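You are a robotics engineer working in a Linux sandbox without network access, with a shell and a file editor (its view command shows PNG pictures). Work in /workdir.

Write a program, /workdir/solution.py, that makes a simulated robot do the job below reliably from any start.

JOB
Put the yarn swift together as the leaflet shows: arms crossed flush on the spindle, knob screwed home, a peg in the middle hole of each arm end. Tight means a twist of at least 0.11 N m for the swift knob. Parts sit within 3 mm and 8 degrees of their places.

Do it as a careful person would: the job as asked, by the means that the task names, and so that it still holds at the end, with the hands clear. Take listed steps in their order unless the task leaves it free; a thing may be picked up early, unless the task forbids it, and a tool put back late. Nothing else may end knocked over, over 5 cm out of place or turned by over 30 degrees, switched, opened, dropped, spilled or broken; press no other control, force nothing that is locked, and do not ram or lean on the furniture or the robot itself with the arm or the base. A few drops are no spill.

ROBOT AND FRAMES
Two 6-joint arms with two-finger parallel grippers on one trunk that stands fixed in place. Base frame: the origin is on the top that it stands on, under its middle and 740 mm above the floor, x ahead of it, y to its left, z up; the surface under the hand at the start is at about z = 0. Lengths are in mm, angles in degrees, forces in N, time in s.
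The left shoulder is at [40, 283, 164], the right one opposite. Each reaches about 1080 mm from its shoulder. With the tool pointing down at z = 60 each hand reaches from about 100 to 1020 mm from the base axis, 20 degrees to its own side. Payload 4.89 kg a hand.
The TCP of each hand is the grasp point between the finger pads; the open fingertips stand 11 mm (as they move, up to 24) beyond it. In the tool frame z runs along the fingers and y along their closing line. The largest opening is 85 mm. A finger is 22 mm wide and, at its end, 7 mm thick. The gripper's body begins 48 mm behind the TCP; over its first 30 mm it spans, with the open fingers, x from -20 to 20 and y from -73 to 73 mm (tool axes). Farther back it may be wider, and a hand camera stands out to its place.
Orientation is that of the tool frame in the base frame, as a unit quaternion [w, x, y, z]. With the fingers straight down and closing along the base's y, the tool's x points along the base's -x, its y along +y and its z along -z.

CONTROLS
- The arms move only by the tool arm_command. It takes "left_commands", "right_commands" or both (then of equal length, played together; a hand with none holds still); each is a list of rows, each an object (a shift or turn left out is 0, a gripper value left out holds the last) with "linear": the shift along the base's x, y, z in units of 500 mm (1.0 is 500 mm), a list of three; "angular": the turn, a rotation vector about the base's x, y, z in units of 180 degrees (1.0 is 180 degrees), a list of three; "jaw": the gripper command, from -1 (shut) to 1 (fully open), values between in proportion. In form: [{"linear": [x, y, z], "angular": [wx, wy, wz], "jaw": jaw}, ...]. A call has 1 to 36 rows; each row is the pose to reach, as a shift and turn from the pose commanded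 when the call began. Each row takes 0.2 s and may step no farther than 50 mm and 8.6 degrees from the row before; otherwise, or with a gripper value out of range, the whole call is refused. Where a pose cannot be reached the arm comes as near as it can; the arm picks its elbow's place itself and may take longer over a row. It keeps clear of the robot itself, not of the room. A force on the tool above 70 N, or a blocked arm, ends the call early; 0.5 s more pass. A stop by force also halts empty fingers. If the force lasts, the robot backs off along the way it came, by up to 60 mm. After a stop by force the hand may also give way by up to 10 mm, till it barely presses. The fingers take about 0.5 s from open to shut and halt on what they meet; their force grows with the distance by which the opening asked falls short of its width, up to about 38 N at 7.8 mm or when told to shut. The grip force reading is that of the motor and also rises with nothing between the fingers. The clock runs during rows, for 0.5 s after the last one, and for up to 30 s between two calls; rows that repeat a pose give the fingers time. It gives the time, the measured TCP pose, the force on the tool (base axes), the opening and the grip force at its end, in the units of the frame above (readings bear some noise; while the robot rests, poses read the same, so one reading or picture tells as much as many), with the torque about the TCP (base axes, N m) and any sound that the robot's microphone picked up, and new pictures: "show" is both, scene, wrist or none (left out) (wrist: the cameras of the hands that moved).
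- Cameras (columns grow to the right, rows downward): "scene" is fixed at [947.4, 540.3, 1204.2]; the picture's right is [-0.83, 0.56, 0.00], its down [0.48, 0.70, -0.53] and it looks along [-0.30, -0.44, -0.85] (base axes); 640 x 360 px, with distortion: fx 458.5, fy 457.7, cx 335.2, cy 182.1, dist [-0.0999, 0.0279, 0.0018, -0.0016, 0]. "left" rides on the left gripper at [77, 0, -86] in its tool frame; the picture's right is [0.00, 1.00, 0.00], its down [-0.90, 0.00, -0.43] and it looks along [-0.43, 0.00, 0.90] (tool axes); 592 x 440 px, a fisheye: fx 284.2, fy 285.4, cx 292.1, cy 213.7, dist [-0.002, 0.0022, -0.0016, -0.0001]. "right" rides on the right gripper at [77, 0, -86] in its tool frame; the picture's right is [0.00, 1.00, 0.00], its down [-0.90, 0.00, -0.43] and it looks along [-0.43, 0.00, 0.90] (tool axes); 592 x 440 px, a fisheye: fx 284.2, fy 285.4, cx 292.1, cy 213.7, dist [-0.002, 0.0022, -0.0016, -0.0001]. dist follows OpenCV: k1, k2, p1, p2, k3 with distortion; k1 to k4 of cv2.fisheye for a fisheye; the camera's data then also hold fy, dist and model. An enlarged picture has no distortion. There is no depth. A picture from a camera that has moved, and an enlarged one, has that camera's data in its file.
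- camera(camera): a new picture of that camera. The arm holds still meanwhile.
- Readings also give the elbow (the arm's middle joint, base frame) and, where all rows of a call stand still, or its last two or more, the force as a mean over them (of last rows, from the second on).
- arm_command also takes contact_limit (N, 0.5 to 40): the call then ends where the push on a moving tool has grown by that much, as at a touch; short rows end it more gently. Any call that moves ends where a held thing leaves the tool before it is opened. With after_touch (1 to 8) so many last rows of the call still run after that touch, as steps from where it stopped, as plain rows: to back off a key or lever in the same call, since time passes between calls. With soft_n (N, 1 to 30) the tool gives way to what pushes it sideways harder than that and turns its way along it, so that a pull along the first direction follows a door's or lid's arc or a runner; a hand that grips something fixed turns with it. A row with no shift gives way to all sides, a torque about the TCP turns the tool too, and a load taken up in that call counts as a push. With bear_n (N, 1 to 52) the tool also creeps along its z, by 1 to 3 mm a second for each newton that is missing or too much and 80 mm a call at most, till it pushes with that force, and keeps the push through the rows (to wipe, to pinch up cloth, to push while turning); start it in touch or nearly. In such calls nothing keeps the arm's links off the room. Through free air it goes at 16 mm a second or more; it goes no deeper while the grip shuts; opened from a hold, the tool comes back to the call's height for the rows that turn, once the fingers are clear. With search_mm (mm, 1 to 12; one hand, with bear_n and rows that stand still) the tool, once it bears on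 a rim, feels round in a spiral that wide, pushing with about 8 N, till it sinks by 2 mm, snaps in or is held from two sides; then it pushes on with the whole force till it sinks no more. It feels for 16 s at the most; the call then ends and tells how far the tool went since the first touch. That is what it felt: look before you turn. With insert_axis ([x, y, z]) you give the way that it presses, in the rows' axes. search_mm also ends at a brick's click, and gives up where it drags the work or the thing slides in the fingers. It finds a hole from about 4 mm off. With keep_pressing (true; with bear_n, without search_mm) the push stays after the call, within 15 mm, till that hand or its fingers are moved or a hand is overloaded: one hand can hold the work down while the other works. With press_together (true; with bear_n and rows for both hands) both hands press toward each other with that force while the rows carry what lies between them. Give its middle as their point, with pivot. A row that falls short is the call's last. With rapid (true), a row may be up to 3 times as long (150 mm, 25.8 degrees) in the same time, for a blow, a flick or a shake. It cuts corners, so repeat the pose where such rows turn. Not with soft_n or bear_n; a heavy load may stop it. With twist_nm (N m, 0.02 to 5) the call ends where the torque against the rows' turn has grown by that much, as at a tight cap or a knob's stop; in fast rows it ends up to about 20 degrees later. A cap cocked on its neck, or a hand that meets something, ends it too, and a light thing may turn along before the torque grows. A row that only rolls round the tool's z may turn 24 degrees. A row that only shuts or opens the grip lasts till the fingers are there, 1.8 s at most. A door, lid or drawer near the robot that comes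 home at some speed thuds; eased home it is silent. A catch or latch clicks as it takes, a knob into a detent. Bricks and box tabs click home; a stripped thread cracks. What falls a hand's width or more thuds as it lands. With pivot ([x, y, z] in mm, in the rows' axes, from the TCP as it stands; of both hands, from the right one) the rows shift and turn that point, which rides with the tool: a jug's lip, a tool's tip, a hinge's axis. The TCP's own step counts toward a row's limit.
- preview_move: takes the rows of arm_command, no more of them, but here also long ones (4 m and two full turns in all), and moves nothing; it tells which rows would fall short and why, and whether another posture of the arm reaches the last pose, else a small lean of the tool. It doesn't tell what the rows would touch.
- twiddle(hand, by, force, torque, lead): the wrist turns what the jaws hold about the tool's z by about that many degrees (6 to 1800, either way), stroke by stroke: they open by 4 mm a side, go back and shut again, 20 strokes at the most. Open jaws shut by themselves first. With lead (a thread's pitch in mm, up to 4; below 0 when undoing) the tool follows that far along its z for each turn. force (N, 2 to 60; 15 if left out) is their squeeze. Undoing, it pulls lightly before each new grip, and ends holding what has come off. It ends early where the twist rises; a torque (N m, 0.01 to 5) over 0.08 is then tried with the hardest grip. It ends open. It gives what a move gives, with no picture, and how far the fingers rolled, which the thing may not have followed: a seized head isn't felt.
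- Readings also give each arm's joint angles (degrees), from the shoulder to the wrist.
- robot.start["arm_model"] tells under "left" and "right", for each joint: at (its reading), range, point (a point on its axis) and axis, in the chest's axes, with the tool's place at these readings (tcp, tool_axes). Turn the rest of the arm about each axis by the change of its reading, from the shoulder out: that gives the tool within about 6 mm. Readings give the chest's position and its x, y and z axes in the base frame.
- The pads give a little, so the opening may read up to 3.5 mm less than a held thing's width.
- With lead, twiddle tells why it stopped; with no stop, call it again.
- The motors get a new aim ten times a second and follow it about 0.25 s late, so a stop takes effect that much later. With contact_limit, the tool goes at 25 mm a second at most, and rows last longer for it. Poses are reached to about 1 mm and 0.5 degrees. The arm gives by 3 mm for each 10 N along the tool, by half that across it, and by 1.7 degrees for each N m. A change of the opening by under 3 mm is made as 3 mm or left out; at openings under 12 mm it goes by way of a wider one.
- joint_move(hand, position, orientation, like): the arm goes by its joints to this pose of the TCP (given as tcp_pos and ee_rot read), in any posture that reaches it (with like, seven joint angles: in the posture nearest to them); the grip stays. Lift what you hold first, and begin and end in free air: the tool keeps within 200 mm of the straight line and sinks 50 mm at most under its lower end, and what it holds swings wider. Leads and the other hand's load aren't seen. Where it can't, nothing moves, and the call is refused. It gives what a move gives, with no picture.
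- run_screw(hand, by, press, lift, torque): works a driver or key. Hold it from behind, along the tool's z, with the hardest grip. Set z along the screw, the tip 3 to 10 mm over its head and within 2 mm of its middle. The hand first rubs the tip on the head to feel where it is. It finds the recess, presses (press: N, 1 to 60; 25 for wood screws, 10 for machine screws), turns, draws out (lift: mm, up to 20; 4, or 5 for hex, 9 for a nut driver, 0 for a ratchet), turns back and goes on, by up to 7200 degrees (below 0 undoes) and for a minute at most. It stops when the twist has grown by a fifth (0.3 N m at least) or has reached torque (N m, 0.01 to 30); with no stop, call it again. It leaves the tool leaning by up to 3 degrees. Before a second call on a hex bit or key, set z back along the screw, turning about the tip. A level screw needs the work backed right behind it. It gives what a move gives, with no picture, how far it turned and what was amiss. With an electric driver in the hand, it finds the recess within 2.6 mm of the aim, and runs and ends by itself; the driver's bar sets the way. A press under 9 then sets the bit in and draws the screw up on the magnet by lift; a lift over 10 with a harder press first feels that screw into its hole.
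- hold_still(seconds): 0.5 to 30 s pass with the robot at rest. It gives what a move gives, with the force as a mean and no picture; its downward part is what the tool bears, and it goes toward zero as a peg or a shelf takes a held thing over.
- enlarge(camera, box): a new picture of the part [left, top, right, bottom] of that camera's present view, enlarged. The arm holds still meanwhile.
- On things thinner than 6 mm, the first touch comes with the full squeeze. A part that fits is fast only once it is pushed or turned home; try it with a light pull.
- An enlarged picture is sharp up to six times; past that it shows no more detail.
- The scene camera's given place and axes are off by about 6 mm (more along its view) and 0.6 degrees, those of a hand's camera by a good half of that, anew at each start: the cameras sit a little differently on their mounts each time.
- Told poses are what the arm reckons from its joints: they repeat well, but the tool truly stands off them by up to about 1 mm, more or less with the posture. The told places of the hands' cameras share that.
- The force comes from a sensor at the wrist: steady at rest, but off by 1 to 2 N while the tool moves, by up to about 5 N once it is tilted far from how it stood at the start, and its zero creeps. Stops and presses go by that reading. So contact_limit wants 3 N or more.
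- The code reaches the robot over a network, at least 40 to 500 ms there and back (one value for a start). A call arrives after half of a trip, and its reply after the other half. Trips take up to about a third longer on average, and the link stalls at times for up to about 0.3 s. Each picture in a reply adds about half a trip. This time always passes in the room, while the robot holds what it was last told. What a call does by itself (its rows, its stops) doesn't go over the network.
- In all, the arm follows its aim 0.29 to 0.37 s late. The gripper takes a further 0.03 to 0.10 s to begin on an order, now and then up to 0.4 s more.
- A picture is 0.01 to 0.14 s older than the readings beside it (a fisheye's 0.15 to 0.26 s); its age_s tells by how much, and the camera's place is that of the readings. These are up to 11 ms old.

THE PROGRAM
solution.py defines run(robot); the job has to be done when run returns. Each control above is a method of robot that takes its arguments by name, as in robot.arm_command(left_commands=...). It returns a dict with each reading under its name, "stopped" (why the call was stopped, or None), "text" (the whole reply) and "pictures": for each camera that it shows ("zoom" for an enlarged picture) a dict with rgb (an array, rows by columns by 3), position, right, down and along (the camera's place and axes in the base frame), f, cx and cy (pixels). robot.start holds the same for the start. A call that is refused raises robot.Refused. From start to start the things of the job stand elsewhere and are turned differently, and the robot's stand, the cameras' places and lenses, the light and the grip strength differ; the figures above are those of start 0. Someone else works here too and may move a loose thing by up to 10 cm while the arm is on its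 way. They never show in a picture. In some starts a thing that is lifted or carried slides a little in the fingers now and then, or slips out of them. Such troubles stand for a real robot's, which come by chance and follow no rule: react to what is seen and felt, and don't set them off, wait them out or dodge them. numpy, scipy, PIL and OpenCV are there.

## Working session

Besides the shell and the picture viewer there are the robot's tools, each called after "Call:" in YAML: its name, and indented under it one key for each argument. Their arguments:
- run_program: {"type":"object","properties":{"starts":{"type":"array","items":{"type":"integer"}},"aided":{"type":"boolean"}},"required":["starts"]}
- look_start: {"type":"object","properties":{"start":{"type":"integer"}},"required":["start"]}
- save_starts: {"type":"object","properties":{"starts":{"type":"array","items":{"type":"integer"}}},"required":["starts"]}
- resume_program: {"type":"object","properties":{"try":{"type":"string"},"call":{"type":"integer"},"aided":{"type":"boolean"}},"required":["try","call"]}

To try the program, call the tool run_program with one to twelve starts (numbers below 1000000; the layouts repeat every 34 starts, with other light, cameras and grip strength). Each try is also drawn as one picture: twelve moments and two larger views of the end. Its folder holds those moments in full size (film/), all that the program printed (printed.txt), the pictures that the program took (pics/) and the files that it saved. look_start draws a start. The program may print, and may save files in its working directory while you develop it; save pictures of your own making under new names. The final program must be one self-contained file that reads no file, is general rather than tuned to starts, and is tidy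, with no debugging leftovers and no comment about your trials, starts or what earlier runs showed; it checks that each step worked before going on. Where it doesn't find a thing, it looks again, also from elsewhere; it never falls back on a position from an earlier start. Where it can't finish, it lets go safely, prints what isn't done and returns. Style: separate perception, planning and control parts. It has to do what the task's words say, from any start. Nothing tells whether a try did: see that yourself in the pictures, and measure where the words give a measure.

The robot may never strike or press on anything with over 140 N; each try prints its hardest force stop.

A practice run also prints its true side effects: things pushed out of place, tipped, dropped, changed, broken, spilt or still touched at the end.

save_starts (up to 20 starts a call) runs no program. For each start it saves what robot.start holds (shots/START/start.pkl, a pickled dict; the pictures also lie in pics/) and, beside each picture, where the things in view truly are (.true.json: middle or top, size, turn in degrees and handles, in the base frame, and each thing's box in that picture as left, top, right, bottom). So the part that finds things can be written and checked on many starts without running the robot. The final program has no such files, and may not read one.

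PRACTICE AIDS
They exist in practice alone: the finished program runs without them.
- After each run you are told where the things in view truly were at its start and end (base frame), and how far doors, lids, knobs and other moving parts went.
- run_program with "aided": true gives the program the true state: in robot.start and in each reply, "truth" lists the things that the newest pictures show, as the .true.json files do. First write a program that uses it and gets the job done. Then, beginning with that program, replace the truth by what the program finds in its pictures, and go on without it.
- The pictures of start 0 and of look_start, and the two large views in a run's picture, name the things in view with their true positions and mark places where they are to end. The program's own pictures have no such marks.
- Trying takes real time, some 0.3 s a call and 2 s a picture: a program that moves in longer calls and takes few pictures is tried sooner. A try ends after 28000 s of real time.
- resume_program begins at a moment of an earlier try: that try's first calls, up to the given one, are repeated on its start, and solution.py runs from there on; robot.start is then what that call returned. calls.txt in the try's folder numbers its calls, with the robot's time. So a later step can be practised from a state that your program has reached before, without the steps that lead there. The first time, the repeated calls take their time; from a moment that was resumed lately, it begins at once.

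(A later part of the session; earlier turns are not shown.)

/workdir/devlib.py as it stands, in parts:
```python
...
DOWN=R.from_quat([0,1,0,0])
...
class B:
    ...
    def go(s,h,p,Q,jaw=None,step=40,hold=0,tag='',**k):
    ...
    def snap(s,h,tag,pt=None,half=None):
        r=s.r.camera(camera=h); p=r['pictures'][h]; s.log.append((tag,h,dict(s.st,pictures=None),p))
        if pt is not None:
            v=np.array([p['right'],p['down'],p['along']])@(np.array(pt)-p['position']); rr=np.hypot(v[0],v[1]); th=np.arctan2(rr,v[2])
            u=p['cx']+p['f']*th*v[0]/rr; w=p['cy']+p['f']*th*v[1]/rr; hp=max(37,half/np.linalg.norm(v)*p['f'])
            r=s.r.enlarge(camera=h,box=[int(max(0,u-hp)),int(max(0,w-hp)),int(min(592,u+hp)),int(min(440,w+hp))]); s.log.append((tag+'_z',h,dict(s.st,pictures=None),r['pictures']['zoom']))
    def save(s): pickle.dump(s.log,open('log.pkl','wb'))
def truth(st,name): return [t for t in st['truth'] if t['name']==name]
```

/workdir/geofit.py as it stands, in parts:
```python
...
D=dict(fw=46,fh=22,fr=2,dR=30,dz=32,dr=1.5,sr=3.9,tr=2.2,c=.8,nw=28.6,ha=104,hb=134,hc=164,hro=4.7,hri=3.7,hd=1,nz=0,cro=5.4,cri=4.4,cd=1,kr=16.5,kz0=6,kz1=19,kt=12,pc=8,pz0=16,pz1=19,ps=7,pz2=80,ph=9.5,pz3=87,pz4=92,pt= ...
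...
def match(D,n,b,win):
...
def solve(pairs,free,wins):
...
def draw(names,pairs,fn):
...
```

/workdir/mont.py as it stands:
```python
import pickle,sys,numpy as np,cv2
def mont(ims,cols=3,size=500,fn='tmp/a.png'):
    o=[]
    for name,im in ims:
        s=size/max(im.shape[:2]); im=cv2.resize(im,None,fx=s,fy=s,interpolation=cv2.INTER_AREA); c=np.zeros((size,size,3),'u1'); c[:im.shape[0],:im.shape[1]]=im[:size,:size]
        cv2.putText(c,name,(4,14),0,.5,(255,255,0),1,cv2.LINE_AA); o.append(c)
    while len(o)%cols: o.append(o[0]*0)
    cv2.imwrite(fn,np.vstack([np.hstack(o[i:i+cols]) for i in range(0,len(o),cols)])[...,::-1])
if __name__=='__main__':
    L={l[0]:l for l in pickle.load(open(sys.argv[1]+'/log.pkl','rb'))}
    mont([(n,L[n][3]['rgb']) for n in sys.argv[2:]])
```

```bash
cd /workdir; head -42 runs/010_start2/printed.txt | cut -c1-200 | sed 's/False \[\]//'; python3 mont.py runs/010_start2 heldpeg0 heldpeg0_z inpeg0_z heldpeg1 overpeg1_z inpeg1_z
```

```text
 286.5 left [455.1, -4.6, 90.0] [  0.    0.2 -19.9] F [0.0, 0.2, 0.2] T [-0.04, -0.01, 0.0] w 48.3 0.1 
 288.0 left [455.3, -4.9, 80.0] [  0.    0.2 -19.9] F [-0.1, 0.3, 0.4] T [-0.05, -0.01, 0.01] w 48.3 0.1 
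shut 290.1 left [455.1, -4.7, 80.2] [  0.    0.3 -20. ] F [-0.3, 0.4, 0.2] T [-0.08, -0.02, -0.01] w 32.8 31.5 
turn 291.8 left [455.0, -4.7, 80.2] [  0.    0.2 -21.7] F [-0.7, 0.5, 0.4] T [-0.11, -0.06, 0.17] w 32.8 31.6 
turn 293.5 left [455.1, -4.7, 80.2] [ -0.1   0.2 -23.5] F [-0.1, 0.4, 0.3] T [-0.09, 0.01, 0.15] w 32.8 31.7 
turn 295.2 left [455.1, -4.7, 80.2] [ -0.1   0.2 -25.3] F [0.0, 0.3, 0.4] T [-0.09, -0.02, 0.19] w 32.8 31.4 
turn 296.9 left [455.1, -4.8, 80.2] [  0.    0.2 -27.5] F [-0.6, -0.4, 0.1] T [0.02, -0.09, 0.13] w 32.3 31.4 
turn 298.6 left [455.1, -4.9, 80.1] [  0.1   0.2 -29.5] F [-0.3, 0.4, 0.2] T [-0.11, -0.04, 0.18] w 32.8 31.0 
turn 300.3 left [455.1, -4.9, 80.2] [  0.    0.2 -31.4] F [-0.7, 0.3, 0.1] T [-0.06, -0.06, 0.32] w 32.8 31.4 
[('stand', [454.0, -5.0, 31.0], -29.0, 0), ('e arm', [454.0, -5.0, 41.0], 152.0, 0), ('k arm', [454.0, -5.0, 41.0], -118.0, 0), (' knob', [454.0, -5.0, 63.0], 72.0, 0)]
press 302.3 left [455.1, -4.9, 80.1] [  0.    0.1 -31.7] F [-3.1, 2.1, 9.5] T [0.03, -0.06, 0.14] w 32.8 31.2 
turn 304.0 left [455.3, -5.1, 80.0] [  0.    0.1 -33.2] F [-2.0, 1.3, 9.1] T [-0.02, 0.03, 0.31] w 32.8 30.8 
turn 305.7 left [455.6, -5.3, 79.8] [  0.    0.  -35.3] F [-1.9, 1.0, 9.1] T [-0.05, -0.01, 0.33] w 32.8 31.0 
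turn 307.4 left [455.4, -5.3, 79.6] [  0.   -0.2 -37.4] F [0.0, -0.3, 8.7] T [0.0, -0.02, 0.35] w 32.8 31.5 
turn 309.1 left [455.5, -5.2, 79.7] [  0.    0.1 -39.4] F [-2.5, 1.5, 9.6] T [-0.03, -0.03, 0.3] w 32.8 31.4 
turn 310.8 left [455.2, -5.1, 79.5] [ -0.1  -0.1 -41.4] F [0.3, -0.3, 6.6] T [-0.07, -0.05, 0.28] w 32.8 31.7 
turn 312.4 left [455.2, -5.1, 79.4] [ -0.2  -0.2 -43.2] F [0.9, -0.5, 6.1] T [-0.07, 0.01, 0.32] w 32.8 32.0 
[('stand', [454.0, -5.0, 31.0], -29.0, 0), ('e arm', [454.0, -5.0, 41.0], 152.0, 0), ('k arm', [454.0, -5.0, 41.0], -118.0, 0), (' knob', [454.0, -5.0, 63.0], 72.0, 0)]
 314.3 left [455.1, -4.9, 80.0] [ -0.2   0.4 -43.7] F [0.0, 0.4, 0.0] T [-0.06, -0.01, 0.0] w 56.0 0.1 
 316.6 left [454.7, -4.6, 200.0] [-0.1  0.   0.2] F [-0.3, 0.3, -0.3] T [-0.04, -0.06, 0.0] w 56.0 0.1 
[('stand', [454.0, -5.0, 31.0], -29.0, 0), ('e arm', [454.0, -5.0, 41.0], 152.0, 0), ('k arm', [454.0, -5.0, 41.0], -118.0, 0), (' knob', [454.0, -5.0, 63.0], 72.0, 0)]
 319.0 left [506.6, 217.6, 200.0] [-0.3  0.   0.1] F [0.0, 0.0, 0.0] T [-0.01, -0.01, 0.01] w 42.9 0.0 
 320.7 left [507.0, 217.1, 140.0] [-0.2  0.   0.1] F [-0.3, 0.3, 0.7] T [-0.05, -0.04, 0.0] w 42.9 0.1 
 323.1 left [507.3, 217.1, 104.4] [-0.2  0.   0.1] F [-0.5, 0.4, 0.3] T [-0.05, -0.07, 0.01] w 42.9 0.1 
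shut 324.8 left [507.3, 217.2, 104.6] [-0.2  0.   0.1] F [-0.2, 0.4, 0.8] T [-0.06, -0.04, 0.02] w 18.9 31.1 
pull 326.2 left [507.0, 217.1, 105.9] [-0.2  0.   0.1] F [-0.3, 0.0, -0.3] T [0.0, -0.05, 0.02] w 18.9 31.8 
pull 327.7 left [507.2, 217.3, 109.0] [-0.2  0.   0.1] F [-0.6, 0.3, 0.0] T [-0.04, -0.08, 0.01] w 18.9 32.0 
pull 329.2 left [507.0, 217.3, 114.0] [-0.2  0.   0.1] F [-0.3, 0.5, -0.4] T [-0.09, -0.05, -0.01] w 18.9 32.2 
 331.1 left [507.0, 216.9, 213.9] [-0.2  0.1  0.1] F [-0.2, 0.2, -0.1] T [-0.03, -0.04, 0.0] w 18.9 31.6 
 333.9 left [334.7, 58.9, 213.7] [-0.1  0.   0.1] F [-0.6, 0.3, -0.4] T [-0.04, -0.09, 0.01] w 18.9 31.7 
 335.6 left [335.1, 58.9, 153.3] [-0.1  0.   0.1] F [-0.4, 0.4, 0.1] T [-0.05, -0.06, 0.03] w 18.9 31.6 
z0 337.8 left [335.0, 59.0, 148.0] [-0.1  0.   0.1] F [-0.1, 0.3, 0.3] T [-0.02, -0.01, 0.01] w 18.9 31.8 
z-2 339.2 left [335.0, 59.0, 145.9] [-0.1  0.   0.1] F [-0.1, 0.1, 0.5] T [-0.02, -0.06, 0.01] w 18.9 32.2 
z-4 340.7 left [335.0, 59.0, 143.8] [-0.1  0.   0.1] F [-0.2, 0.0, 0.9] T [0.02, -0.03, 0.02] w 18.9 31.7 
z-7 342.2 left [335.0, 59.0, 141.5] [-0.1  0.   0.1] F [-0.1, 0.5, 2.2] T [-0.03, -0.02, 0.0] w 18.9 31.8 
z-10 343.7 left [335.1, 58.8, 139.0] [-0.1  0.   0.1] F [-0.1, 0.3, 1.9] T [-0.05, -0.05, 0.01] w 18.9 32.0 
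z-12 345.2 left [335.0, 58.9, 136.3] [-0.1  0.   0.1] F [-0.2, 0.3, 1.9] T [-0.06, -0.06, 0.02] w 18.9 31.9 
z-13 346.7 left [335.0, 58.9, 135.8] [-0.1  0.   0.1] F [-0.2, 0.1, 2.0] T [-0.04, -0.06, 0.02] w 18.9 32.0 
z-14 348.2 left [335.2, 58.8, 134.3] [-0.1  0.   0.1] F [0.1, 0.3, 2.1] T [-0.07, -0.02, 0.02] w 18.9 32.5 
 350.6 left [335.2, 58.9, 134.3] [-0.1  0.   0.1] F [-0.3, 0.2, 0.2] T [-0.03, -0.05, 0.01] w 41.9 0.1 
 352.3 left [334.8, 59.2, 218.1] [-0.1  0.   0.1] F [-0.2, 0.1, -0.3] T [-0.02, -0.03, -0.01] w 41.9 0.1 
[('stand', [454.0, -5.0, 31.0], -29.0, 0), ('e arm', [454.0, -5.0, 41.0], 152.0, 0), ('k arm', [455.0, -5.0, 41.0], -118.0, 0), (' knob', [454.0, -5.0, 63.0], 72.0, 0)]
```

View /workdir/tmp/a.png

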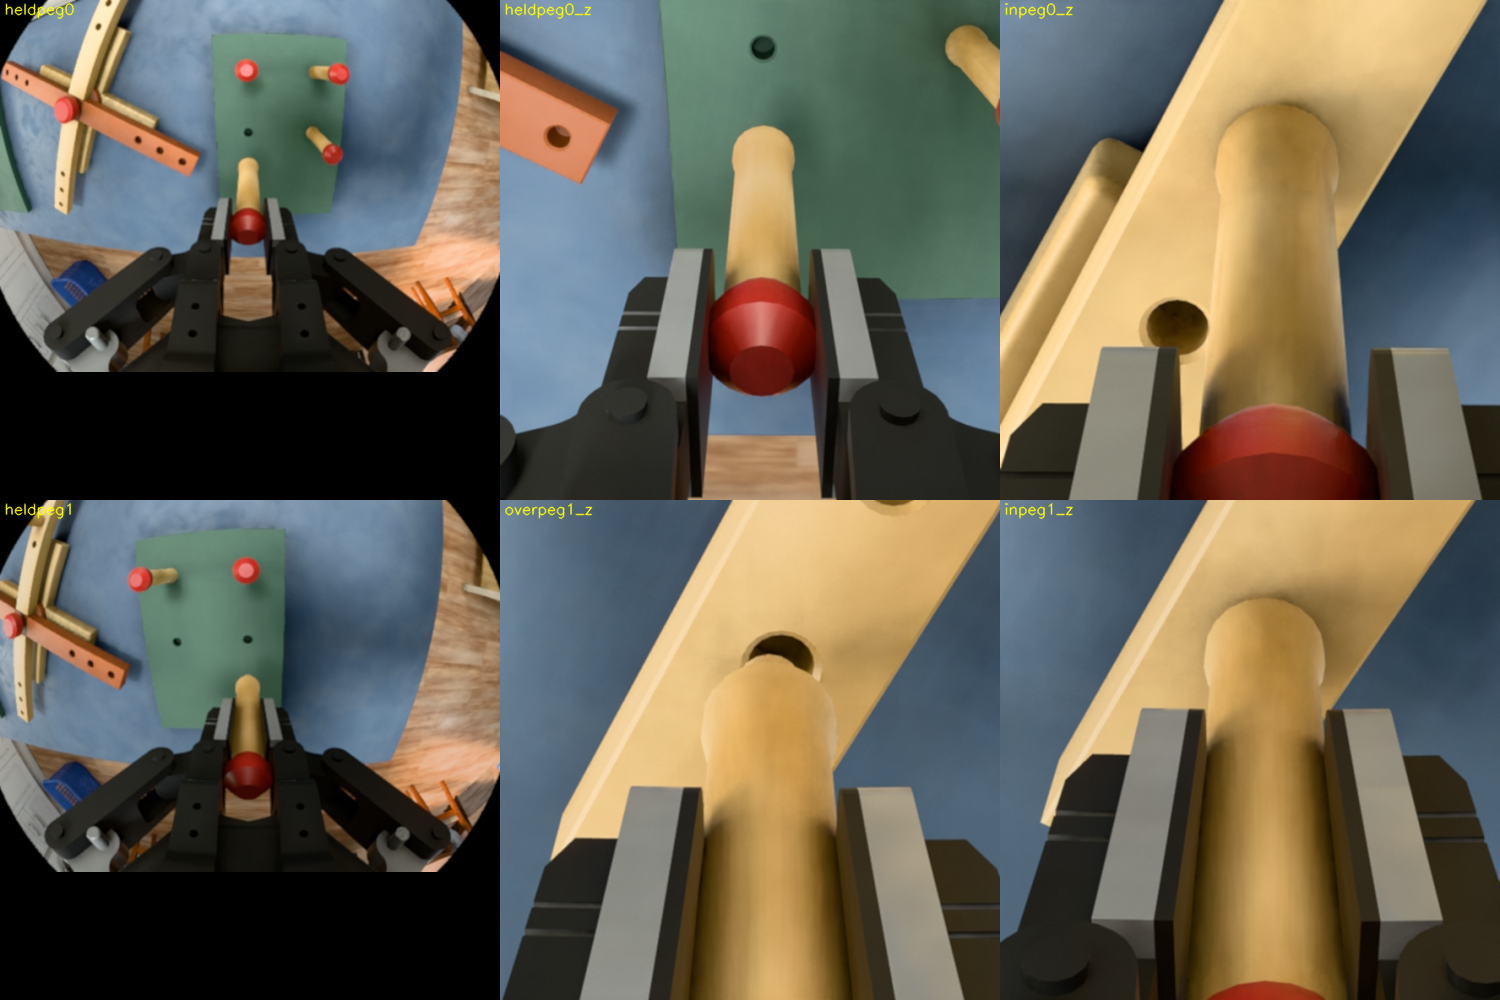

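```bash
cd /workdir
python3 - <<'E'
import json,numpy as np,pickle
np.set_printoptions(precision=0,suppress=True)
p=json.load(open('runs/004_start4/pics/004_zoom.json'))
def ray(p,uv):
    M=np.array([p['right'],p['down'],p['along']]).T
    x,y=(uv[0]-p['cx'])/p['f'],(uv[1]-p['cy'])/p['f']
    if p.get('model')=='fisheye':
        t=np.hypot(x,y); return M@np.array([x/t*np.sin(t),y/t*np.sin(t),np.cos(t)])
    return M@np.array([x,y,1])
def onz(p,uv,z):
    d=ray(p,uv); return np.array(p['position'])+d*(z-p['position'][2])/d[2]
print('bottom',onz(p,(108,426),0),onz(p,(506,434),0),'top',onz(p,(63,100),265),onz(p,(571,102),265))
# table edges from blue hull
import cv2
for s in range(0,34,2):
    d=pickle.load(open(f'shots/{s}/start.pkl','rb')); P=[]
    for h in('left','right'):
        p=d['pictures'][h]; im=p['rgb'].astype(int); m=((im[...,2]>im[...,0]+12)&(im[...,1]>im[...,0])).astype('u1'); m=cv2.morphologyEx(m,cv2.MORPH_OPEN,np.ones((5,5)))
        n,l,st,_=cv2.connectedComponentsWithStats(m); v,u=np.nonzero(l==1+st[1:,4].argmax()); P+=[onz(p,uv,0) for uv in zip(u[::7],v[::7])]
    P=np.array(P); T=json.load(open(f'shots/{s}/pics/000_scene.true.json'))['things']
    print(s,np.percentile(P[:,0],99.8).round(),np.percentile(P[:,1],[0.02,99.98]),end=' | ')
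E
cat > geo2.py <<'E'
from geofit import *
import geofit
D.update(pickle.load(open('D.pkl','rb')))
ps=[(n,'knob') for n in('knob0_z','knob1_z','peg1_z')]+[(n,g) for n in('peg0_z','peg1_z') for g in('g','g2','g3','g4')]
D.update(l2=8)
cl=[f'l{i}' for i in range(6)]
best=None
for l1 in(-8,-4,0,4,8):
  for l2 in(-8,0,8):
    E=dict(D,l1=l1,l2=l2); sc=sum(len(match(E,n,b,2)[0]) for n,b in ps)
    if best is None or sc>best[0]: best=(sc,l1,l2)
print(best);D.update(l1=best[1],l2=best[2])
solve(ps,cl[:3],[5,4,3,2])
solve(ps,cl+['kx','ky','gx','gy'],[3,2,1.5])
solve(ps,cl+['kx','ky','gx','gy','g2x','g2y','g3x','g3y','g4x','g4y','kz0','kz1','kt','pc','pz0','pz1','ps','pz2','pz3','pz4','pt'],[2,1.5,1,.7,.5])
draw(['knob0_z','knob1_z','peg1_z'],ps,'tmp/a.png')
E
python3 geo2.py
```

```text
bottom [ 249. -214.    0.] [258. 216.   0.] top [  97. -210.  265.] [100. 219. 265.]
0 721.0 [-637.  555.] | 2 717.0 [-633.  559.] | 4 673.0 [-339.  510.] | 6 725.0 [-635.  561.] | 8 730.0 [-201.  651.] | 10 722.0 [-685.  510.] | 12 1381.0 [-1121.   556.] | 14 723.0 [-484.  559.] | 16 726.0 [-347.  558.] | 18 734.0 [-637.  556.] | 20 723.0 [-629.  565.] | 22 722.0 [-624.  554.] | 24 727.0 [-582.  610.] | 26 725.0 [-285.  667.] | 28 729.0 [-532.  658.] | 30 724.0 [-574.  617.] | 32 727.0 [-224.  660.] | (586, 4, -8)
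5 914 1.033
4 897 0.65
3 871 0.601
2 845 0.507
{'l0': -2.56, 'l1': 6.63, 'l2': -0.46}
3 860 0.224
2 854 0.148
1.5 843 0.143
{'l0': -0.79, 'l1': 4.07, 'l2': -1.61, 'l3': -0.52, 'l4': -0.26, 'l5': -0.04, 'kx': 577.07, 'ky': 327.06, 'gx': 506.23, 'gy': 217.72}
2 869 0.114
1.5 861 0.084
1 845 0.071
0.7 827 0.051
0.5 828 0.046
{'l0': -1.32, 'l1': 5.11, 'l2': -2.02, 'l3': -0.28, 'l4': -0.17, 'l5': -0.16, 'kx': 576.9, 'ky': 326.68, 'gx': 506.36, 'gy': 217.35, 'g2x': 504.82, 'g2y': 298.16, 'g3x': 431.72, 'g3y': 214.89, 'g4x': 429.57, 'g4y': 296.84, 'kz0': 6.95, 'kz1': 18.97, 'kt': 11.96, 'pc': 8.02, 'pz0': 16.03, 'pz1': 19.76, 'ps': 7.07, 'pz2': 82.35, 'pz3': 87.08, 'pz4': 92.83, 'pt': 4.95}
```

View /workdir/tmp/a.png

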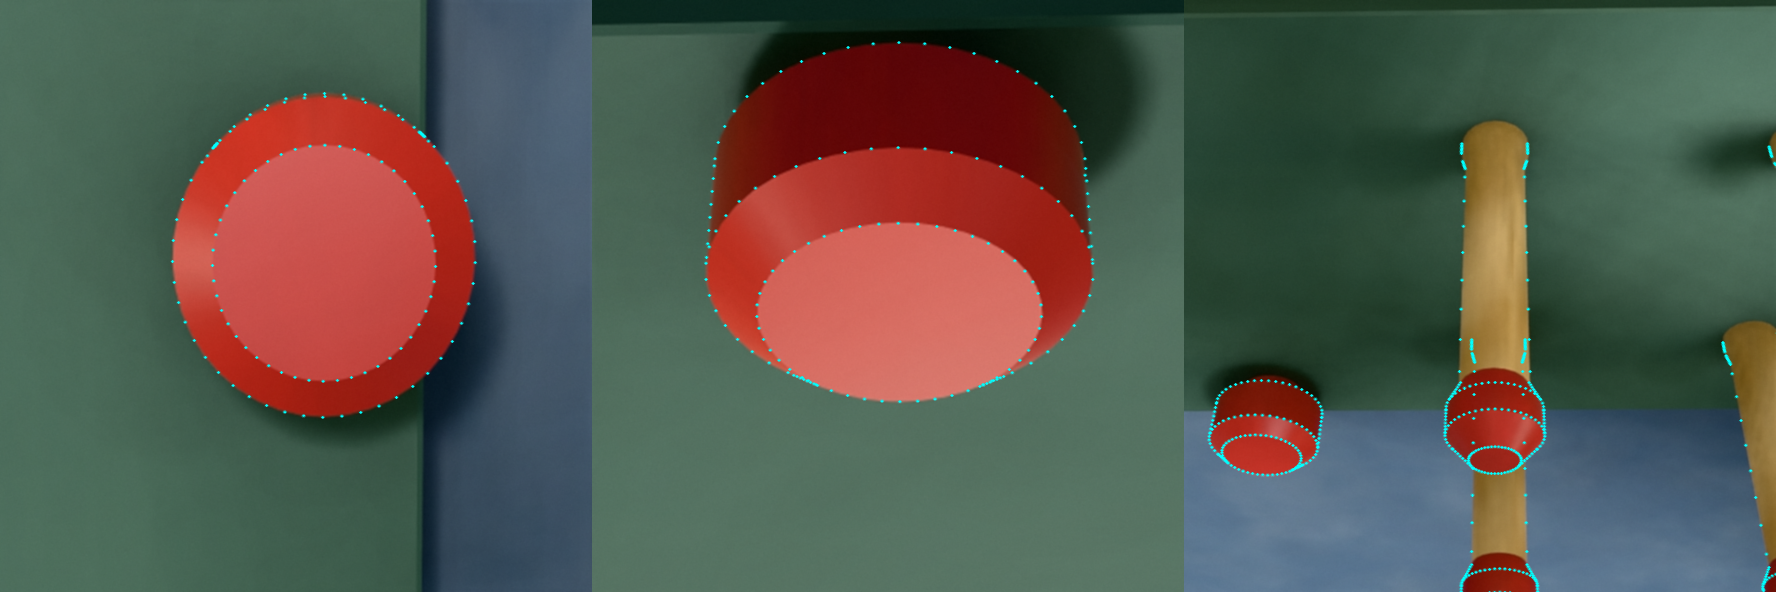

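```bash
cd /workdir
cat devlib.py > solution.py; cat >> solution.py <<'E'
def run(robot):
    b=B(robot); b.rep=lambda h,tag='': [print(l) for l in b.st['text'].split('\n') if 'leant' in l or 'stopped' in l or 'reach' in l]
    T={}
    def leaf(tag):
        r=robot.camera(camera='left'); print(tag,[(t['centre'],t['yaw'],t['tilt']) for t in truth(r,'swift leaflet')],r['right_joint angles'][:2],r['left_joint angles'][:2])
    b.go('left',[465,250,400],DOWN,hold=2); b.go('right',[465,-250,400],DOWN,hold=2); b.snap('left','sl'); b.snap('right','sr'); leaf('start')
    t=lambda n: truth(robot.start,n)[0]
    for name in ('pale arm','dark arm'):
        P=np.array(t(name)['centre']); a=(t(name)['yaw']+90)%180-90
        Q=E('z',a)*DOWN; g=P+Q.apply([-30,0,-17.5])
        b.go('right',g+[0,0,100],Q,jaw=0.2); b.go('right',g+[0,0,3],Q,step=20); leaf(name); b.go('right',g+[0,0,100],Q)
    K=np.array(t('swift knob')['centre'])
    for i,(yaw,tilt) in enumerate([(-90,0),(-90,-20)]):
        Q=E('z',yaw)*E('y',tilt)*DOWN
        b.go('left',K+[0,0,200],Q); b.go('left',K+Q.apply([0,0,-100]),Q,hold=2); b.snap('left',f'knob{i}',K,25)
    b.go('left',K+[0,0,200],DOWN);b.go('left',[465,250,400],DOWN,hold=2); leaf('end')
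    b.save()
E
```

```text
(no output)
```

Call:
run_program:
  starts: [9,7,29]
  aided: true

```text
start 9: the program crashed; ended at 5 s after 5 calls; force stops 0; side effects: none; picture: runs/011_start9/film.png
truly, at the start (base frame, mm): swift stand middle [521.0, -69.0, 31.0], turned 9.0 degrees; pale arm middle [454.0, -389.0, 27.0], turned 176.0 degrees; dark arm middle [447.0, -477.0, 27.0], turned -177.0 degrees; swift peg middle [384.0, 141.0, 55.0], turned 104.0 degrees; swift peg middle [365.0, 219.0, 55.0], turned 104.0 degrees; swift peg middle [457.0, 159.0, 55.0], turned 104.0 degrees; swift peg middle [438.0, 237.0, 55.0], turned 104.0 degrees; swift knob middle [524.0, 165.0, 30.0], turned -73.0 degrees; swift leaflet middle [173.0, -110.0, 133.0], turned 90.0 degrees; swift peg board middle [447.0, 198.0, 9.0], turned 104.0 degrees; swift arm board middle [452.0, -424.0, 9.0], turned 86.0 degrees
truly, at the end (base frame, mm): swift stand middle [521.0, -69.0, 31.0], turned 9.0 degrees; pale arm middle [454.0, -389.0, 27.0], turned 176.0 degrees; dark arm middle [447.0, -477.0, 27.0], turned -177.0 degrees; swift peg middle [384.0, 141.0, 55.0], turned 104.0 degrees; swift peg middle [365.0, 219.0, 55.0], turned 104.0 degrees; swift peg middle [457.0, 159.0, 55.0], turned 104.0 degrees; swift peg middle [438.0, 237.0, 55.0], turned 104.0 degrees; swift knob middle [524.0, 165.0, 30.0], turned -73.0 degrees; swift peg board middle [447.0, 198.0, 9.0], turned 104.0 degrees; swift arm board middle [452.0, -424.0, 9.0], turned 86.0 degrees; swift leaflet middle [173.0, -110.0, 133.0], turned 90.0 degrees
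Traceback (most recent call last):
  File "solution.py", line 37, in run
    b.go('left',[465,250,400],DOWN,hold=2); b.go('right',[465,-250,400],DOWN,hold=2); b.snap('left','sl'); b.snap('right','sr'); leaf('start')
                                                                                                                                 ~~~~^^^^^^^^^
  File "solution.py", line 36, in leaf
    r=robot.camera(camera='left'); print(tag,[(t['centre'],t['yaw'],t['tilt']) for t in truth(r,'swift leaflet')],r['right_joint angles'][:2],r['left_joint angles'][:2])
                                                                                                                  ~^^^^^^^^^^^^^^^^^^^^^^
KeyError: 'right_joint angles'

start 7: the program crashed; ended at 6 s after 5 calls; force stops 0; side effects: none; picture: runs/011_start7/film.png
truly, at the start (base frame, mm): swift stand middle [485.0, -63.0, 31.0], turned 31.0 degrees; pale arm middle [445.0, -380.0, 27.0], turned 159.0 degrees; dark arm middle [421.0, -463.0, 27.0], turned -11.0 degrees; swift peg middle [359.0, 157.0, 55.0], turned 97.0 degrees; swift peg middle [349.0, 236.0, 55.0], turned 97.0 degrees; swift peg middle [433.0, 166.0, 55.0], turned 97.0 degrees; swift peg middle [424.0, 245.0, 55.0], turned 97.0 degrees; swift knob middle [606.0, 150.0, 12.0], turned 175.0 degrees; swift peg board middle [428.0, 206.0, 9.0], turned 97.0 degrees; swift arm board middle [432.0, -413.0, 9.0], turned 69.0 degrees
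truly, at the end (base frame, mm): swift stand middle [485.0, -63.0, 31.0], turned 31.0 degrees; pale arm middle [445.0, -380.0, 27.0], turned 159.0 degrees; dark arm middle [421.0, -463.0, 27.0], turned -11.0 degrees; swift peg middle [359.0, 157.0, 55.0], turned 97.0 degrees; swift peg middle [349.0, 236.0, 55.0], turned 97.0 degrees; swift peg middle [433.0, 166.0, 55.0], turned 97.0 degrees; swift peg middle [424.0, 245.0, 55.0], turned 97.0 degrees; swift knob middle [606.0, 150.0, 12.0], turned 175.0 degrees; swift peg board middle [428.0, 206.0, 9.0], turned 97.0 degrees; swift arm board middle [432.0, -413.0, 9.0], turned 69.0 degrees
Traceback (most recent call last):
  File "solution.py", line 37, in run
    b.go('left',[465,250,400],DOWN,hold=2); b.go('right',[465,-250,400],DOWN,hold=2); b.snap('left','sl'); b.snap('right','sr'); leaf('start')
                                                                                                                                 ~~~~^^^^^^^^^
  File "solution.py", line 36, in leaf
    r=robot.camera(camera='left'); print(tag,[(t['centre'],t['yaw'],t['tilt']) for t in truth(r,'swift leaflet')],r['right_joint angles'][:2],r['left_joint angles'][:2])
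                                                                                                                  ~^^^^^^^^^^^^^^^^^^^^^^
KeyError: 'right_joint angles'

start 29: the program crashed; ended at 5 s after 5 calls; force stops 0; side effects: none; picture: runs/011_start29/film.png
truly, at the start (base frame, mm): swift stand middle [558.0, 6.0, 31.0], turned -100.0 degrees; pale arm middle [505.0, -322.0, 27.0], turned 174.0 degrees; dark arm middle [498.0, -392.0, 27.0], turned 174.0 degrees; swift peg middle [425.0, 197.0, 55.0], turned 99.0 degrees; swift peg middle [413.0, 276.0, 55.0], turned 99.0 degrees; swift peg middle [499.0, 208.0, 55.0], turned 99.0 degrees; swift peg middle [487.0, 287.0, 55.0], turned 99.0 degrees; swift knob middle [615.0, 340.0, 14.0], turned 83.0 degrees; swift peg board middle [493.0, 248.0, 9.0], turned 99.0 degrees; swift arm board middle [501.0, -357.0, 9.0], turned 84.0 degrees
truly, at the end (base frame, mm): swift stand middle [558.0, 6.0, 31.0], turned -100.0 degrees; pale arm middle [505.0, -322.0, 27.0], turned 174.0 degrees; dark arm middle [498.0, -392.0, 27.0], turned 174.0 degrees; swift peg middle [425.0, 197.0, 55.0], turned 99.0 degrees; swift peg middle [413.0, 276.0, 55.0], turned 99.0 degrees; swift peg middle [499.0, 208.0, 55.0], turned 99.0 degrees; swift peg middle [487.0, 287.0, 55.0], turned 99.0 degrees; swift knob middle [615.0, 340.0, 14.0], turned 83.0 degrees; swift peg board middle [493.0, 248.0, 9.0], turned 99.0 degrees; swift arm board middle [501.0, -357.0, 9.0], turned 84.0 degrees; swift leaflet middle [198.0, -69.0, 133.0], turned 90.0 degrees
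Traceback (most recent call last):
  File "solution.py", line 37, in run
    b.go('left',[465,250,400],DOWN,hold=2); b.go('right',[465,-250,400],DOWN,hold=2); b.snap('left','sl'); b.snap('right','sr'); leaf('start')
                                                                                                                                 ~~~~^^^^^^^^^
  File "solution.py", line 36, in leaf
    r=robot.camera(camera='left'); print(tag,[(t['centre'],t['yaw'],t['tilt']) for t in truth(r,'swift leaflet')],r['right_joint angles'][:2],r['left_joint angles'][:2])
                                                                                                                  ~^^^^^^^^^^^^^^^^^^^^^^
KeyError: 'right_joint angles'
```

```bash
cd /workdir; sed -i "s/r\['right_joint angles'\]\[:2\],r\['left_joint angles'\]\[:2\]/b.st['right_joint angles'][:2]/" solution.py
```

```text
(no output)
```

Call:
run_program:
  starts: [9,7]
  aided: true

```text
start 9: the program ran to its end; ended at 32 s after 24 calls; force stops 0; side effects: none; picture: runs/012_start9/film.png
truly, at the start (base frame, mm): swift stand middle [521.0, -69.0, 31.0], turned 9.0 degrees; pale arm middle [454.0, -389.0, 27.0], turned 176.0 degrees; dark arm middle [447.0, -477.0, 27.0], turned -177.0 degrees; swift peg middle [384.0, 141.0, 55.0], turned 104.0 degrees; swift peg middle [365.0, 219.0, 55.0], turned 104.0 degrees; swift peg middle [457.0, 159.0, 55.0], turned 104.0 degrees; swift peg middle [438.0, 237.0, 55.0], turned 104.0 degrees; swift knob middle [524.0, 165.0, 30.0], turned -73.0 degrees; swift leaflet middle [173.0, -110.0, 133.0], turned 90.0 degrees; swift peg board middle [447.0, 198.0, 9.0], turned 104.0 degrees; swift arm board middle [452.0, -424.0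, 9.0], turned 86.0 degrees
truly, at the end (base frame, mm): swift stand middle [521.0, -69.0, 31.0], turned 9.0 degrees; pale arm middle [454.0, -389.0, 27.0], turned 176.0 degrees; dark arm middle [447.0, -477.0, 27.0], turned -177.0 degrees; swift peg middle [384.0, 141.0, 55.0], turned 104.0 degrees; swift peg middle [365.0, 219.0, 55.0], turned 104.0 degrees; swift peg middle [457.0, 159.0, 55.0], turned 104.0 degrees; swift peg middle [438.0, 237.0, 55.0], turned 104.0 degrees; swift knob middle [524.0, 165.0, 30.0], turned -73.0 degrees; swift arm board middle [452.0, -424.0, 9.0], turned 86.0 degrees; swift peg board middle [447.0, 198.0, 9.0], turned 104.0 degrees; swift leaflet middle [216.0, -117.0, 133.0], turned 99.0 degrees
start [([173.0, -110.0, 133.0], 90.0, 0)] [4.9, -9.5]
the right upper arm leant on something, up to 7 N
pale arm [([201.0, -112.0, 133.0], 95.0, 0)] [-14.5, 6.4]
dark arm [([216.0, -117.0, 133.0], 99.0, 0)] [-26.0, 5.9]
end [([216.0, -117.0, 133.0], 99.0, 0)] [-26.1, -5.1]

start 7: the program ran to its end; ended at 36 s after 24 calls; force stops 0; side effects: none; picture: runs/012_start7/film.png
truly, at the start (base frame, mm): swift stand middle [485.0, -63.0, 31.0], turned 31.0 degrees; pale arm middle [445.0, -380.0, 27.0], turned 159.0 degrees; dark arm middle [421.0, -463.0, 27.0], turned -11.0 degrees; swift peg middle [359.0, 157.0, 55.0], turned 97.0 degrees; swift peg middle [349.0, 236.0, 55.0], turned 97.0 degrees; swift peg middle [433.0, 166.0, 55.0], turned 97.0 degrees; swift peg middle [424.0, 245.0, 55.0], turned 97.0 degrees; swift knob middle [606.0, 150.0, 12.0], turned 175.0 degrees; swift peg board middle [428.0, 206.0, 9.0], turned 97.0 degrees; swift arm board middle [432.0, -413.0, 9.0], turned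 69.0 degrees
truly, at the end (base frame, mm): swift stand middle [485.0, -63.0, 31.0], turned 31.0 degrees; pale arm middle [445.0, -380.0, 27.0], turned 159.0 degrees; dark arm middle [421.0, -463.0, 27.0], turned -11.0 degrees; swift peg middle [359.0, 157.0, 55.0], turned 97.0 degrees; swift peg middle [349.0, 236.0, 55.0], turned 97.0 degrees; swift peg middle [433.0, 166.0, 55.0], turned 97.0 degrees; swift peg middle [424.0, 245.0, 55.0], turned 97.0 degrees; swift knob middle [606.0, 150.0, 12.0], turned 175.0 degrees; swift arm board middle [432.0, -413.0, 9.0], turned 69.0 degrees; swift peg board middle [428.0, 206.0, 9.0], turned 97.0 degrees
start [] [5.0, -9.4]
pale arm [] [-14.9, 5.0]
dark arm [] [-27.0, 2.3]
end [] [-26.9, -9.4]
```

```bash
cd /workdir
python3 - <<'E'
import pickle,numpy as np
from mont import mont
A={l[0]:l[3]['rgb'] for l in pickle.load(open('runs/012_start7/log.pkl','rb'))}
mont([(n,A[n]) for n in ['sl','sr','knob1_z']],size=592)
print({(tuple(d['arm_model']['left']['point'][0]),tuple(d['arm_model']['right']['point'][0]),round(d['chest position'][2])) for d in (pickle.load(open(f'shots/{s}/start.pkl','rb')) for s in range(34))})
E
```

```text
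{((60.0, 420.0, 0.0), (60.0, -420.0, 0.0), 164)}
```

View /workdir/tmp/a.png

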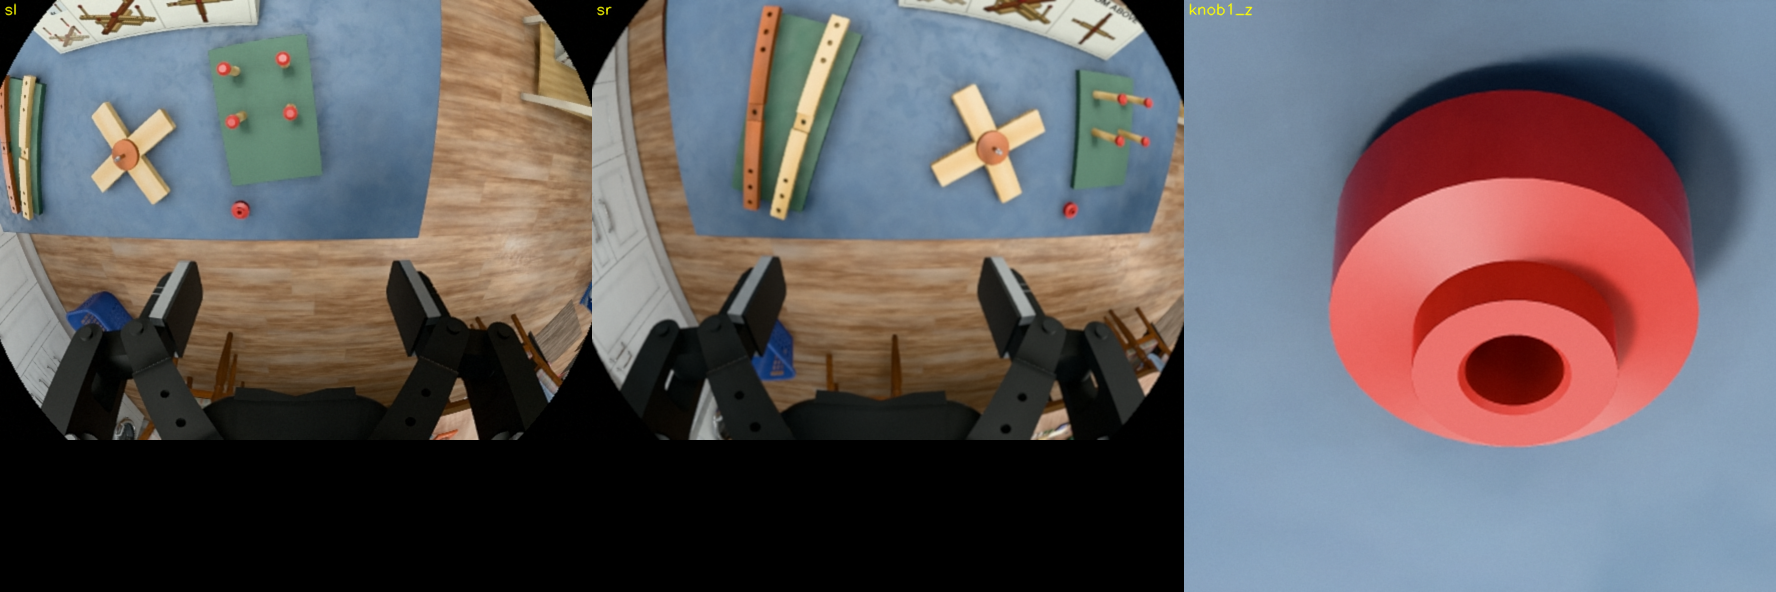

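Call:
save_starts:
  starts: [100,101,102,103,104,105,106,107,108,109,110,111,112,113,114,115,116,117,118,119]

```text
shots/100: start.pkl, pics/000_scene.true.json, pics/000_right.true.json, pics/000_left.true.json
shots/101: start.pkl, pics/000_scene.true.json, pics/000_right.true.json, pics/000_left.true.json
shots/102: start.pkl, pics/000_scene.true.json, pics/000_right.true.json, pics/000_left.true.json
shots/103: start.pkl, pics/000_scene.true.json, pics/000_right.true.json, pics/000_left.true.json
shots/104: start.pkl, pics/000_scene.true.json, pics/000_right.true.json, pics/000_left.true.json
shots/105: start.pkl, pics/000_scene.true.json, pics/000_right.true.json, pics/000_left.true.json
shots/106: start.pkl, pics/000_scene.true.json, pics/000_right.true.json, pics/000_left.true.json
shots/107: start.pkl, pics/000_scene.true.json, pics/000_right.true.json, pics/000_left.true.json
shots/108: start.pkl, pics/000_scene.true.json, pics/000_right.true.json, pics/000_left.true.json
shots/109: start.pkl, pics/000_scene.true.json, pics/000_right.true.json, pics/000_left.true.json
shots/110: start.pkl, pics/000_scene.true.json, pics/000_right.true.json, pics/000_left.true.json
shots/111: start.pkl, pics/000_scene.true.json, pics/000_right.true.json, pics/000_left.true.json
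shots/112: start.pkl, pics/000_scene.true.json, pics/000_right.true.json, pics/000_left.true.json
shots/113: start.pkl, pics/000_scene.true.json, pics/000_right.true.json, pics/000_left.true.json
shots/114: start.pkl, pics/000_scene.true.json, pics/000_right.true.json, pics/000_left.true.json
shots/115: start.pkl, pics/000_scene.true.json, pics/000_right.true.json, pics/000_left.true.json
shots/116: start.pkl, pics/000_scene.true.json, pics/000_right.true.json, pics/000_left.true.json
shots/117: start.pkl, pics/000_scene.true.json, pics/000_right.true.json, pics/000_left.true.json
shots/118: start.pkl, pics/000_scene.true.json, pics/000_right.true.json, pics/000_left.true.json
shots/119: start.pkl, pics/000_scene.true.json, pics/000_right.true.json, pics/000_left.true.json
```

Call:
save_starts:
  starts: [120,121,122,123,124,125,126,127,128,129,130,131,132,133,134,135,136,137,138,139]

```text
shots/120: start.pkl, pics/000_scene.true.json, pics/000_right.true.json, pics/000_left.true.json
shots/121: start.pkl, pics/000_scene.true.json, pics/000_right.true.json, pics/000_left.true.json
shots/122: start.pkl, pics/000_scene.true.json, pics/000_right.true.json, pics/000_left.true.json
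shots/123: start.pkl, pics/000_scene.true.json, pics/000_right.true.json, pics/000_left.true.json
shots/124: start.pkl, pics/000_scene.true.json, pics/000_right.true.json, pics/000_left.true.json
shots/125: start.pkl, pics/000_scene.true.json, pics/000_right.true.json, pics/000_left.true.json
shots/126: start.pkl, pics/000_scene.true.json, pics/000_right.true.json, pics/000_left.true.json
shots/127: start.pkl, pics/000_scene.true.json, pics/000_right.true.json, pics/000_left.true.json
shots/128: start.pkl, pics/000_scene.true.json, pics/000_right.true.json, pics/000_left.true.json
shots/129: start.pkl, pics/000_scene.true.json, pics/000_right.true.json, pics/000_left.true.json
shots/130: start.pkl, pics/000_scene.true.json, pics/000_right.true.json, pics/000_left.true.json
shots/131: start.pkl, pics/000_scene.true.json, pics/000_right.true.json, pics/000_left.true.json
shots/132: start.pkl, pics/000_scene.true.json, pics/000_right.true.json, pics/000_left.true.json
shots/133: start.pkl, pics/000_scene.true.json, pics/000_right.true.json, pics/000_left.true.json
shots/134: start.pkl, pics/000_scene.true.json, pics/000_right.true.json, pics/000_left.true.json
shots/135: start.pkl, pics/000_scene.true.json, pics/000_right.true.json, pics/000_left.true.json
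shots/136: start.pkl, pics/000_scene.true.json, pics/000_right.true.json, pics/000_left.true.json
shots/137: start.pkl, pics/000_scene.true.json, pics/000_right.true.json, pics/000_left.true.json
shots/138: start.pkl, pics/000_scene.true.json, pics/000_right.true.json, pics/000_left.true.json
shots/139: start.pkl, pics/000_scene.true.json, pics/000_right.true.json, pics/000_left.true.json
```

```bash
cd /workdir
cat > colstat.py <<'E'
import json,pickle,numpy as np,cv2,glob
from scipy.spatial.transform import Rotation as R
def proj(p,P):
    M=np.array([p['right'],p['down'],p['along']]).T;Pc=(np.array(P,float)-p['position'])@M
    r=np.hypot(Pc[:,0],Pc[:,1]);th=np.arctan2(r,Pc[:,2]); return np.c_[p['cx']+p['f']*th*Pc[:,0]/r,p['cy']+p['fy']*th*Pc[:,1]/r]
S={}
for f in glob.glob('shots/*/start.pkl'):
    d=pickle.load(open(f,'rb'))
    for h in('left','right'):
        p=d['pictures'][h]; hsv=cv2.cvtColor(cv2.GaussianBlur(p['rgb'],(0,0),1).astype('f4')/255,cv2.COLOR_RGB2HSV)
        def add(k,P):
            uv=proj(p,P).round().astype(int); ok=(uv[:,0]>90)&(uv[:,0]<500)&(uv[:,1]>3)&(uv[:,1]<245)
            if ok.any():
                v=hsv[uv[ok,1],uv[ok,0]].copy(); v[:,0]=(v[:,0]+60)%360-60; S.setdefault(k,[]).append(np.r_[np.median(v,0),int(f.split('/')[1])])
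        for t in json.load(open(f.replace('start.pkl',f'pics/000_{h}.true.json')))['things']:
            c=np.array(t['centre']);M=R.from_euler('z',t['yaw'],degrees=True);n=t['name']
            if n=='swift stand':
                add('foot',c+M.apply([[70,0,-9],[-70,0,-9],[0,70,-9],[0,-70,-9]]));add('disc',c+M.apply([[17,0,1],[-17,0,1],[0,17,1],[0,-17,1]]));add('table',c+M.apply([[75,75,-31],[-75,75,-31],[-75,-75,-31],[75,-75,-31]]))
            if n.endswith('arm'): add(n,c+M.apply([[x,0,8] for x in(-80,-60,-40,40,60,80)]))
            if n=='swift knob': add('knob',c+[[0,0,11]])
            if n=='swift peg': add('peg',c+[[0,0,42]])
            if n=='swift peg board': add('board',c+M.apply([[0,0,9],[60,-60,9],[-60,-60,9],[0,-100,9]]))
            if n=='swift leaflet': add('leaf',c+M.apply([[x,-91,-125] for x in range(-190,191,20)]))
np.set_printoptions(precision=2,suppress=True)
for k,v in S.items():
    v=np.array(v); print(k,len(v),'H',np.percentile(v[:,0],[0,3,50,97,100]).round(),'S',np.percentile(v[:,1],[0,3,50,97]),'V',np.percentile(v[:,2],[0,3,50,97]), v[v[:,1].argsort()[:3],3])
E
python3 colstat.py
```

```text
foot 136 H [31. 32. 37. 57. 60.] S [0.14 0.18 0.3  0.41] V [0.83 0.86 0.98 1.  ] [ 13. 122. 124.]
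table 145 H [201. 206. 211. 216. 219.] S [0.13 0.2  0.28 0.37] V [0.45 0.52 0.67 0.84] [126. 122.  28.]
peg 249 H [-7. -1.  3. 11. 32.] S [0.22 0.3  0.56 0.81] V [0.42 0.59 0.9  1.  ] [119. 113.  17.]
knob 69 H [0. 0. 3. 6. 6.] S [0.32 0.47 0.7  0.85] V [0.51 0.57 0.85 1.  ] [111. 119.  28.]
board 84 H [ 15.  83. 143. 165. 169.] S [0.2  0.21 0.26 0.38] V [0.31 0.35 0.49 0.66] [  3.  28. 122.]
disc 114 H [14. 17. 20. 23. 26.] S [0.37 0.41 0.55 0.67] V [0.62 0.67 0.85 1.  ] [ 13. 110. 122.]
pale arm 74 H [32. 33. 37. 60. 60.] S [0.09 0.13 0.3  0.42] V [0.85 0.87 0.97 1.  ] [124. 122.  13.]
dark arm 74 H [15. 17. 21. 24. 26.] S [0.32 0.41 0.61 0.75] V [0.32 0.64 0.81 0.98] [111. 136.   3.]
leaf 48 H [ 27.  32.  76. 209. 216.] S [0.01 0.01 0.07 0.16] V [0.46 0.52 0.75 0.93] [ 33. 103.  24.]
```

```bash
cd /workdir
python3 - <<'E'
import pickle
from mont import mont
g=lambda s,h: (f'{s}{h}',pickle.load(open(f'shots/{s}/start.pkl','rb'))['pictures'][h]['rgb'][:280])
import numpy as np,cv2
ims=[g(13,'right'),g(122,'right'),g(124,'right'),g(111,'left'),g(119,'left'),g(28,'left')]
cv2.imwrite('tmp/a.png',np.vstack([np.hstack([i[1] for i in ims[:3]]),np.hstack([i[1] for i in ims[3:]])])[...,::-1])
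E
```

```text
(no output)
```

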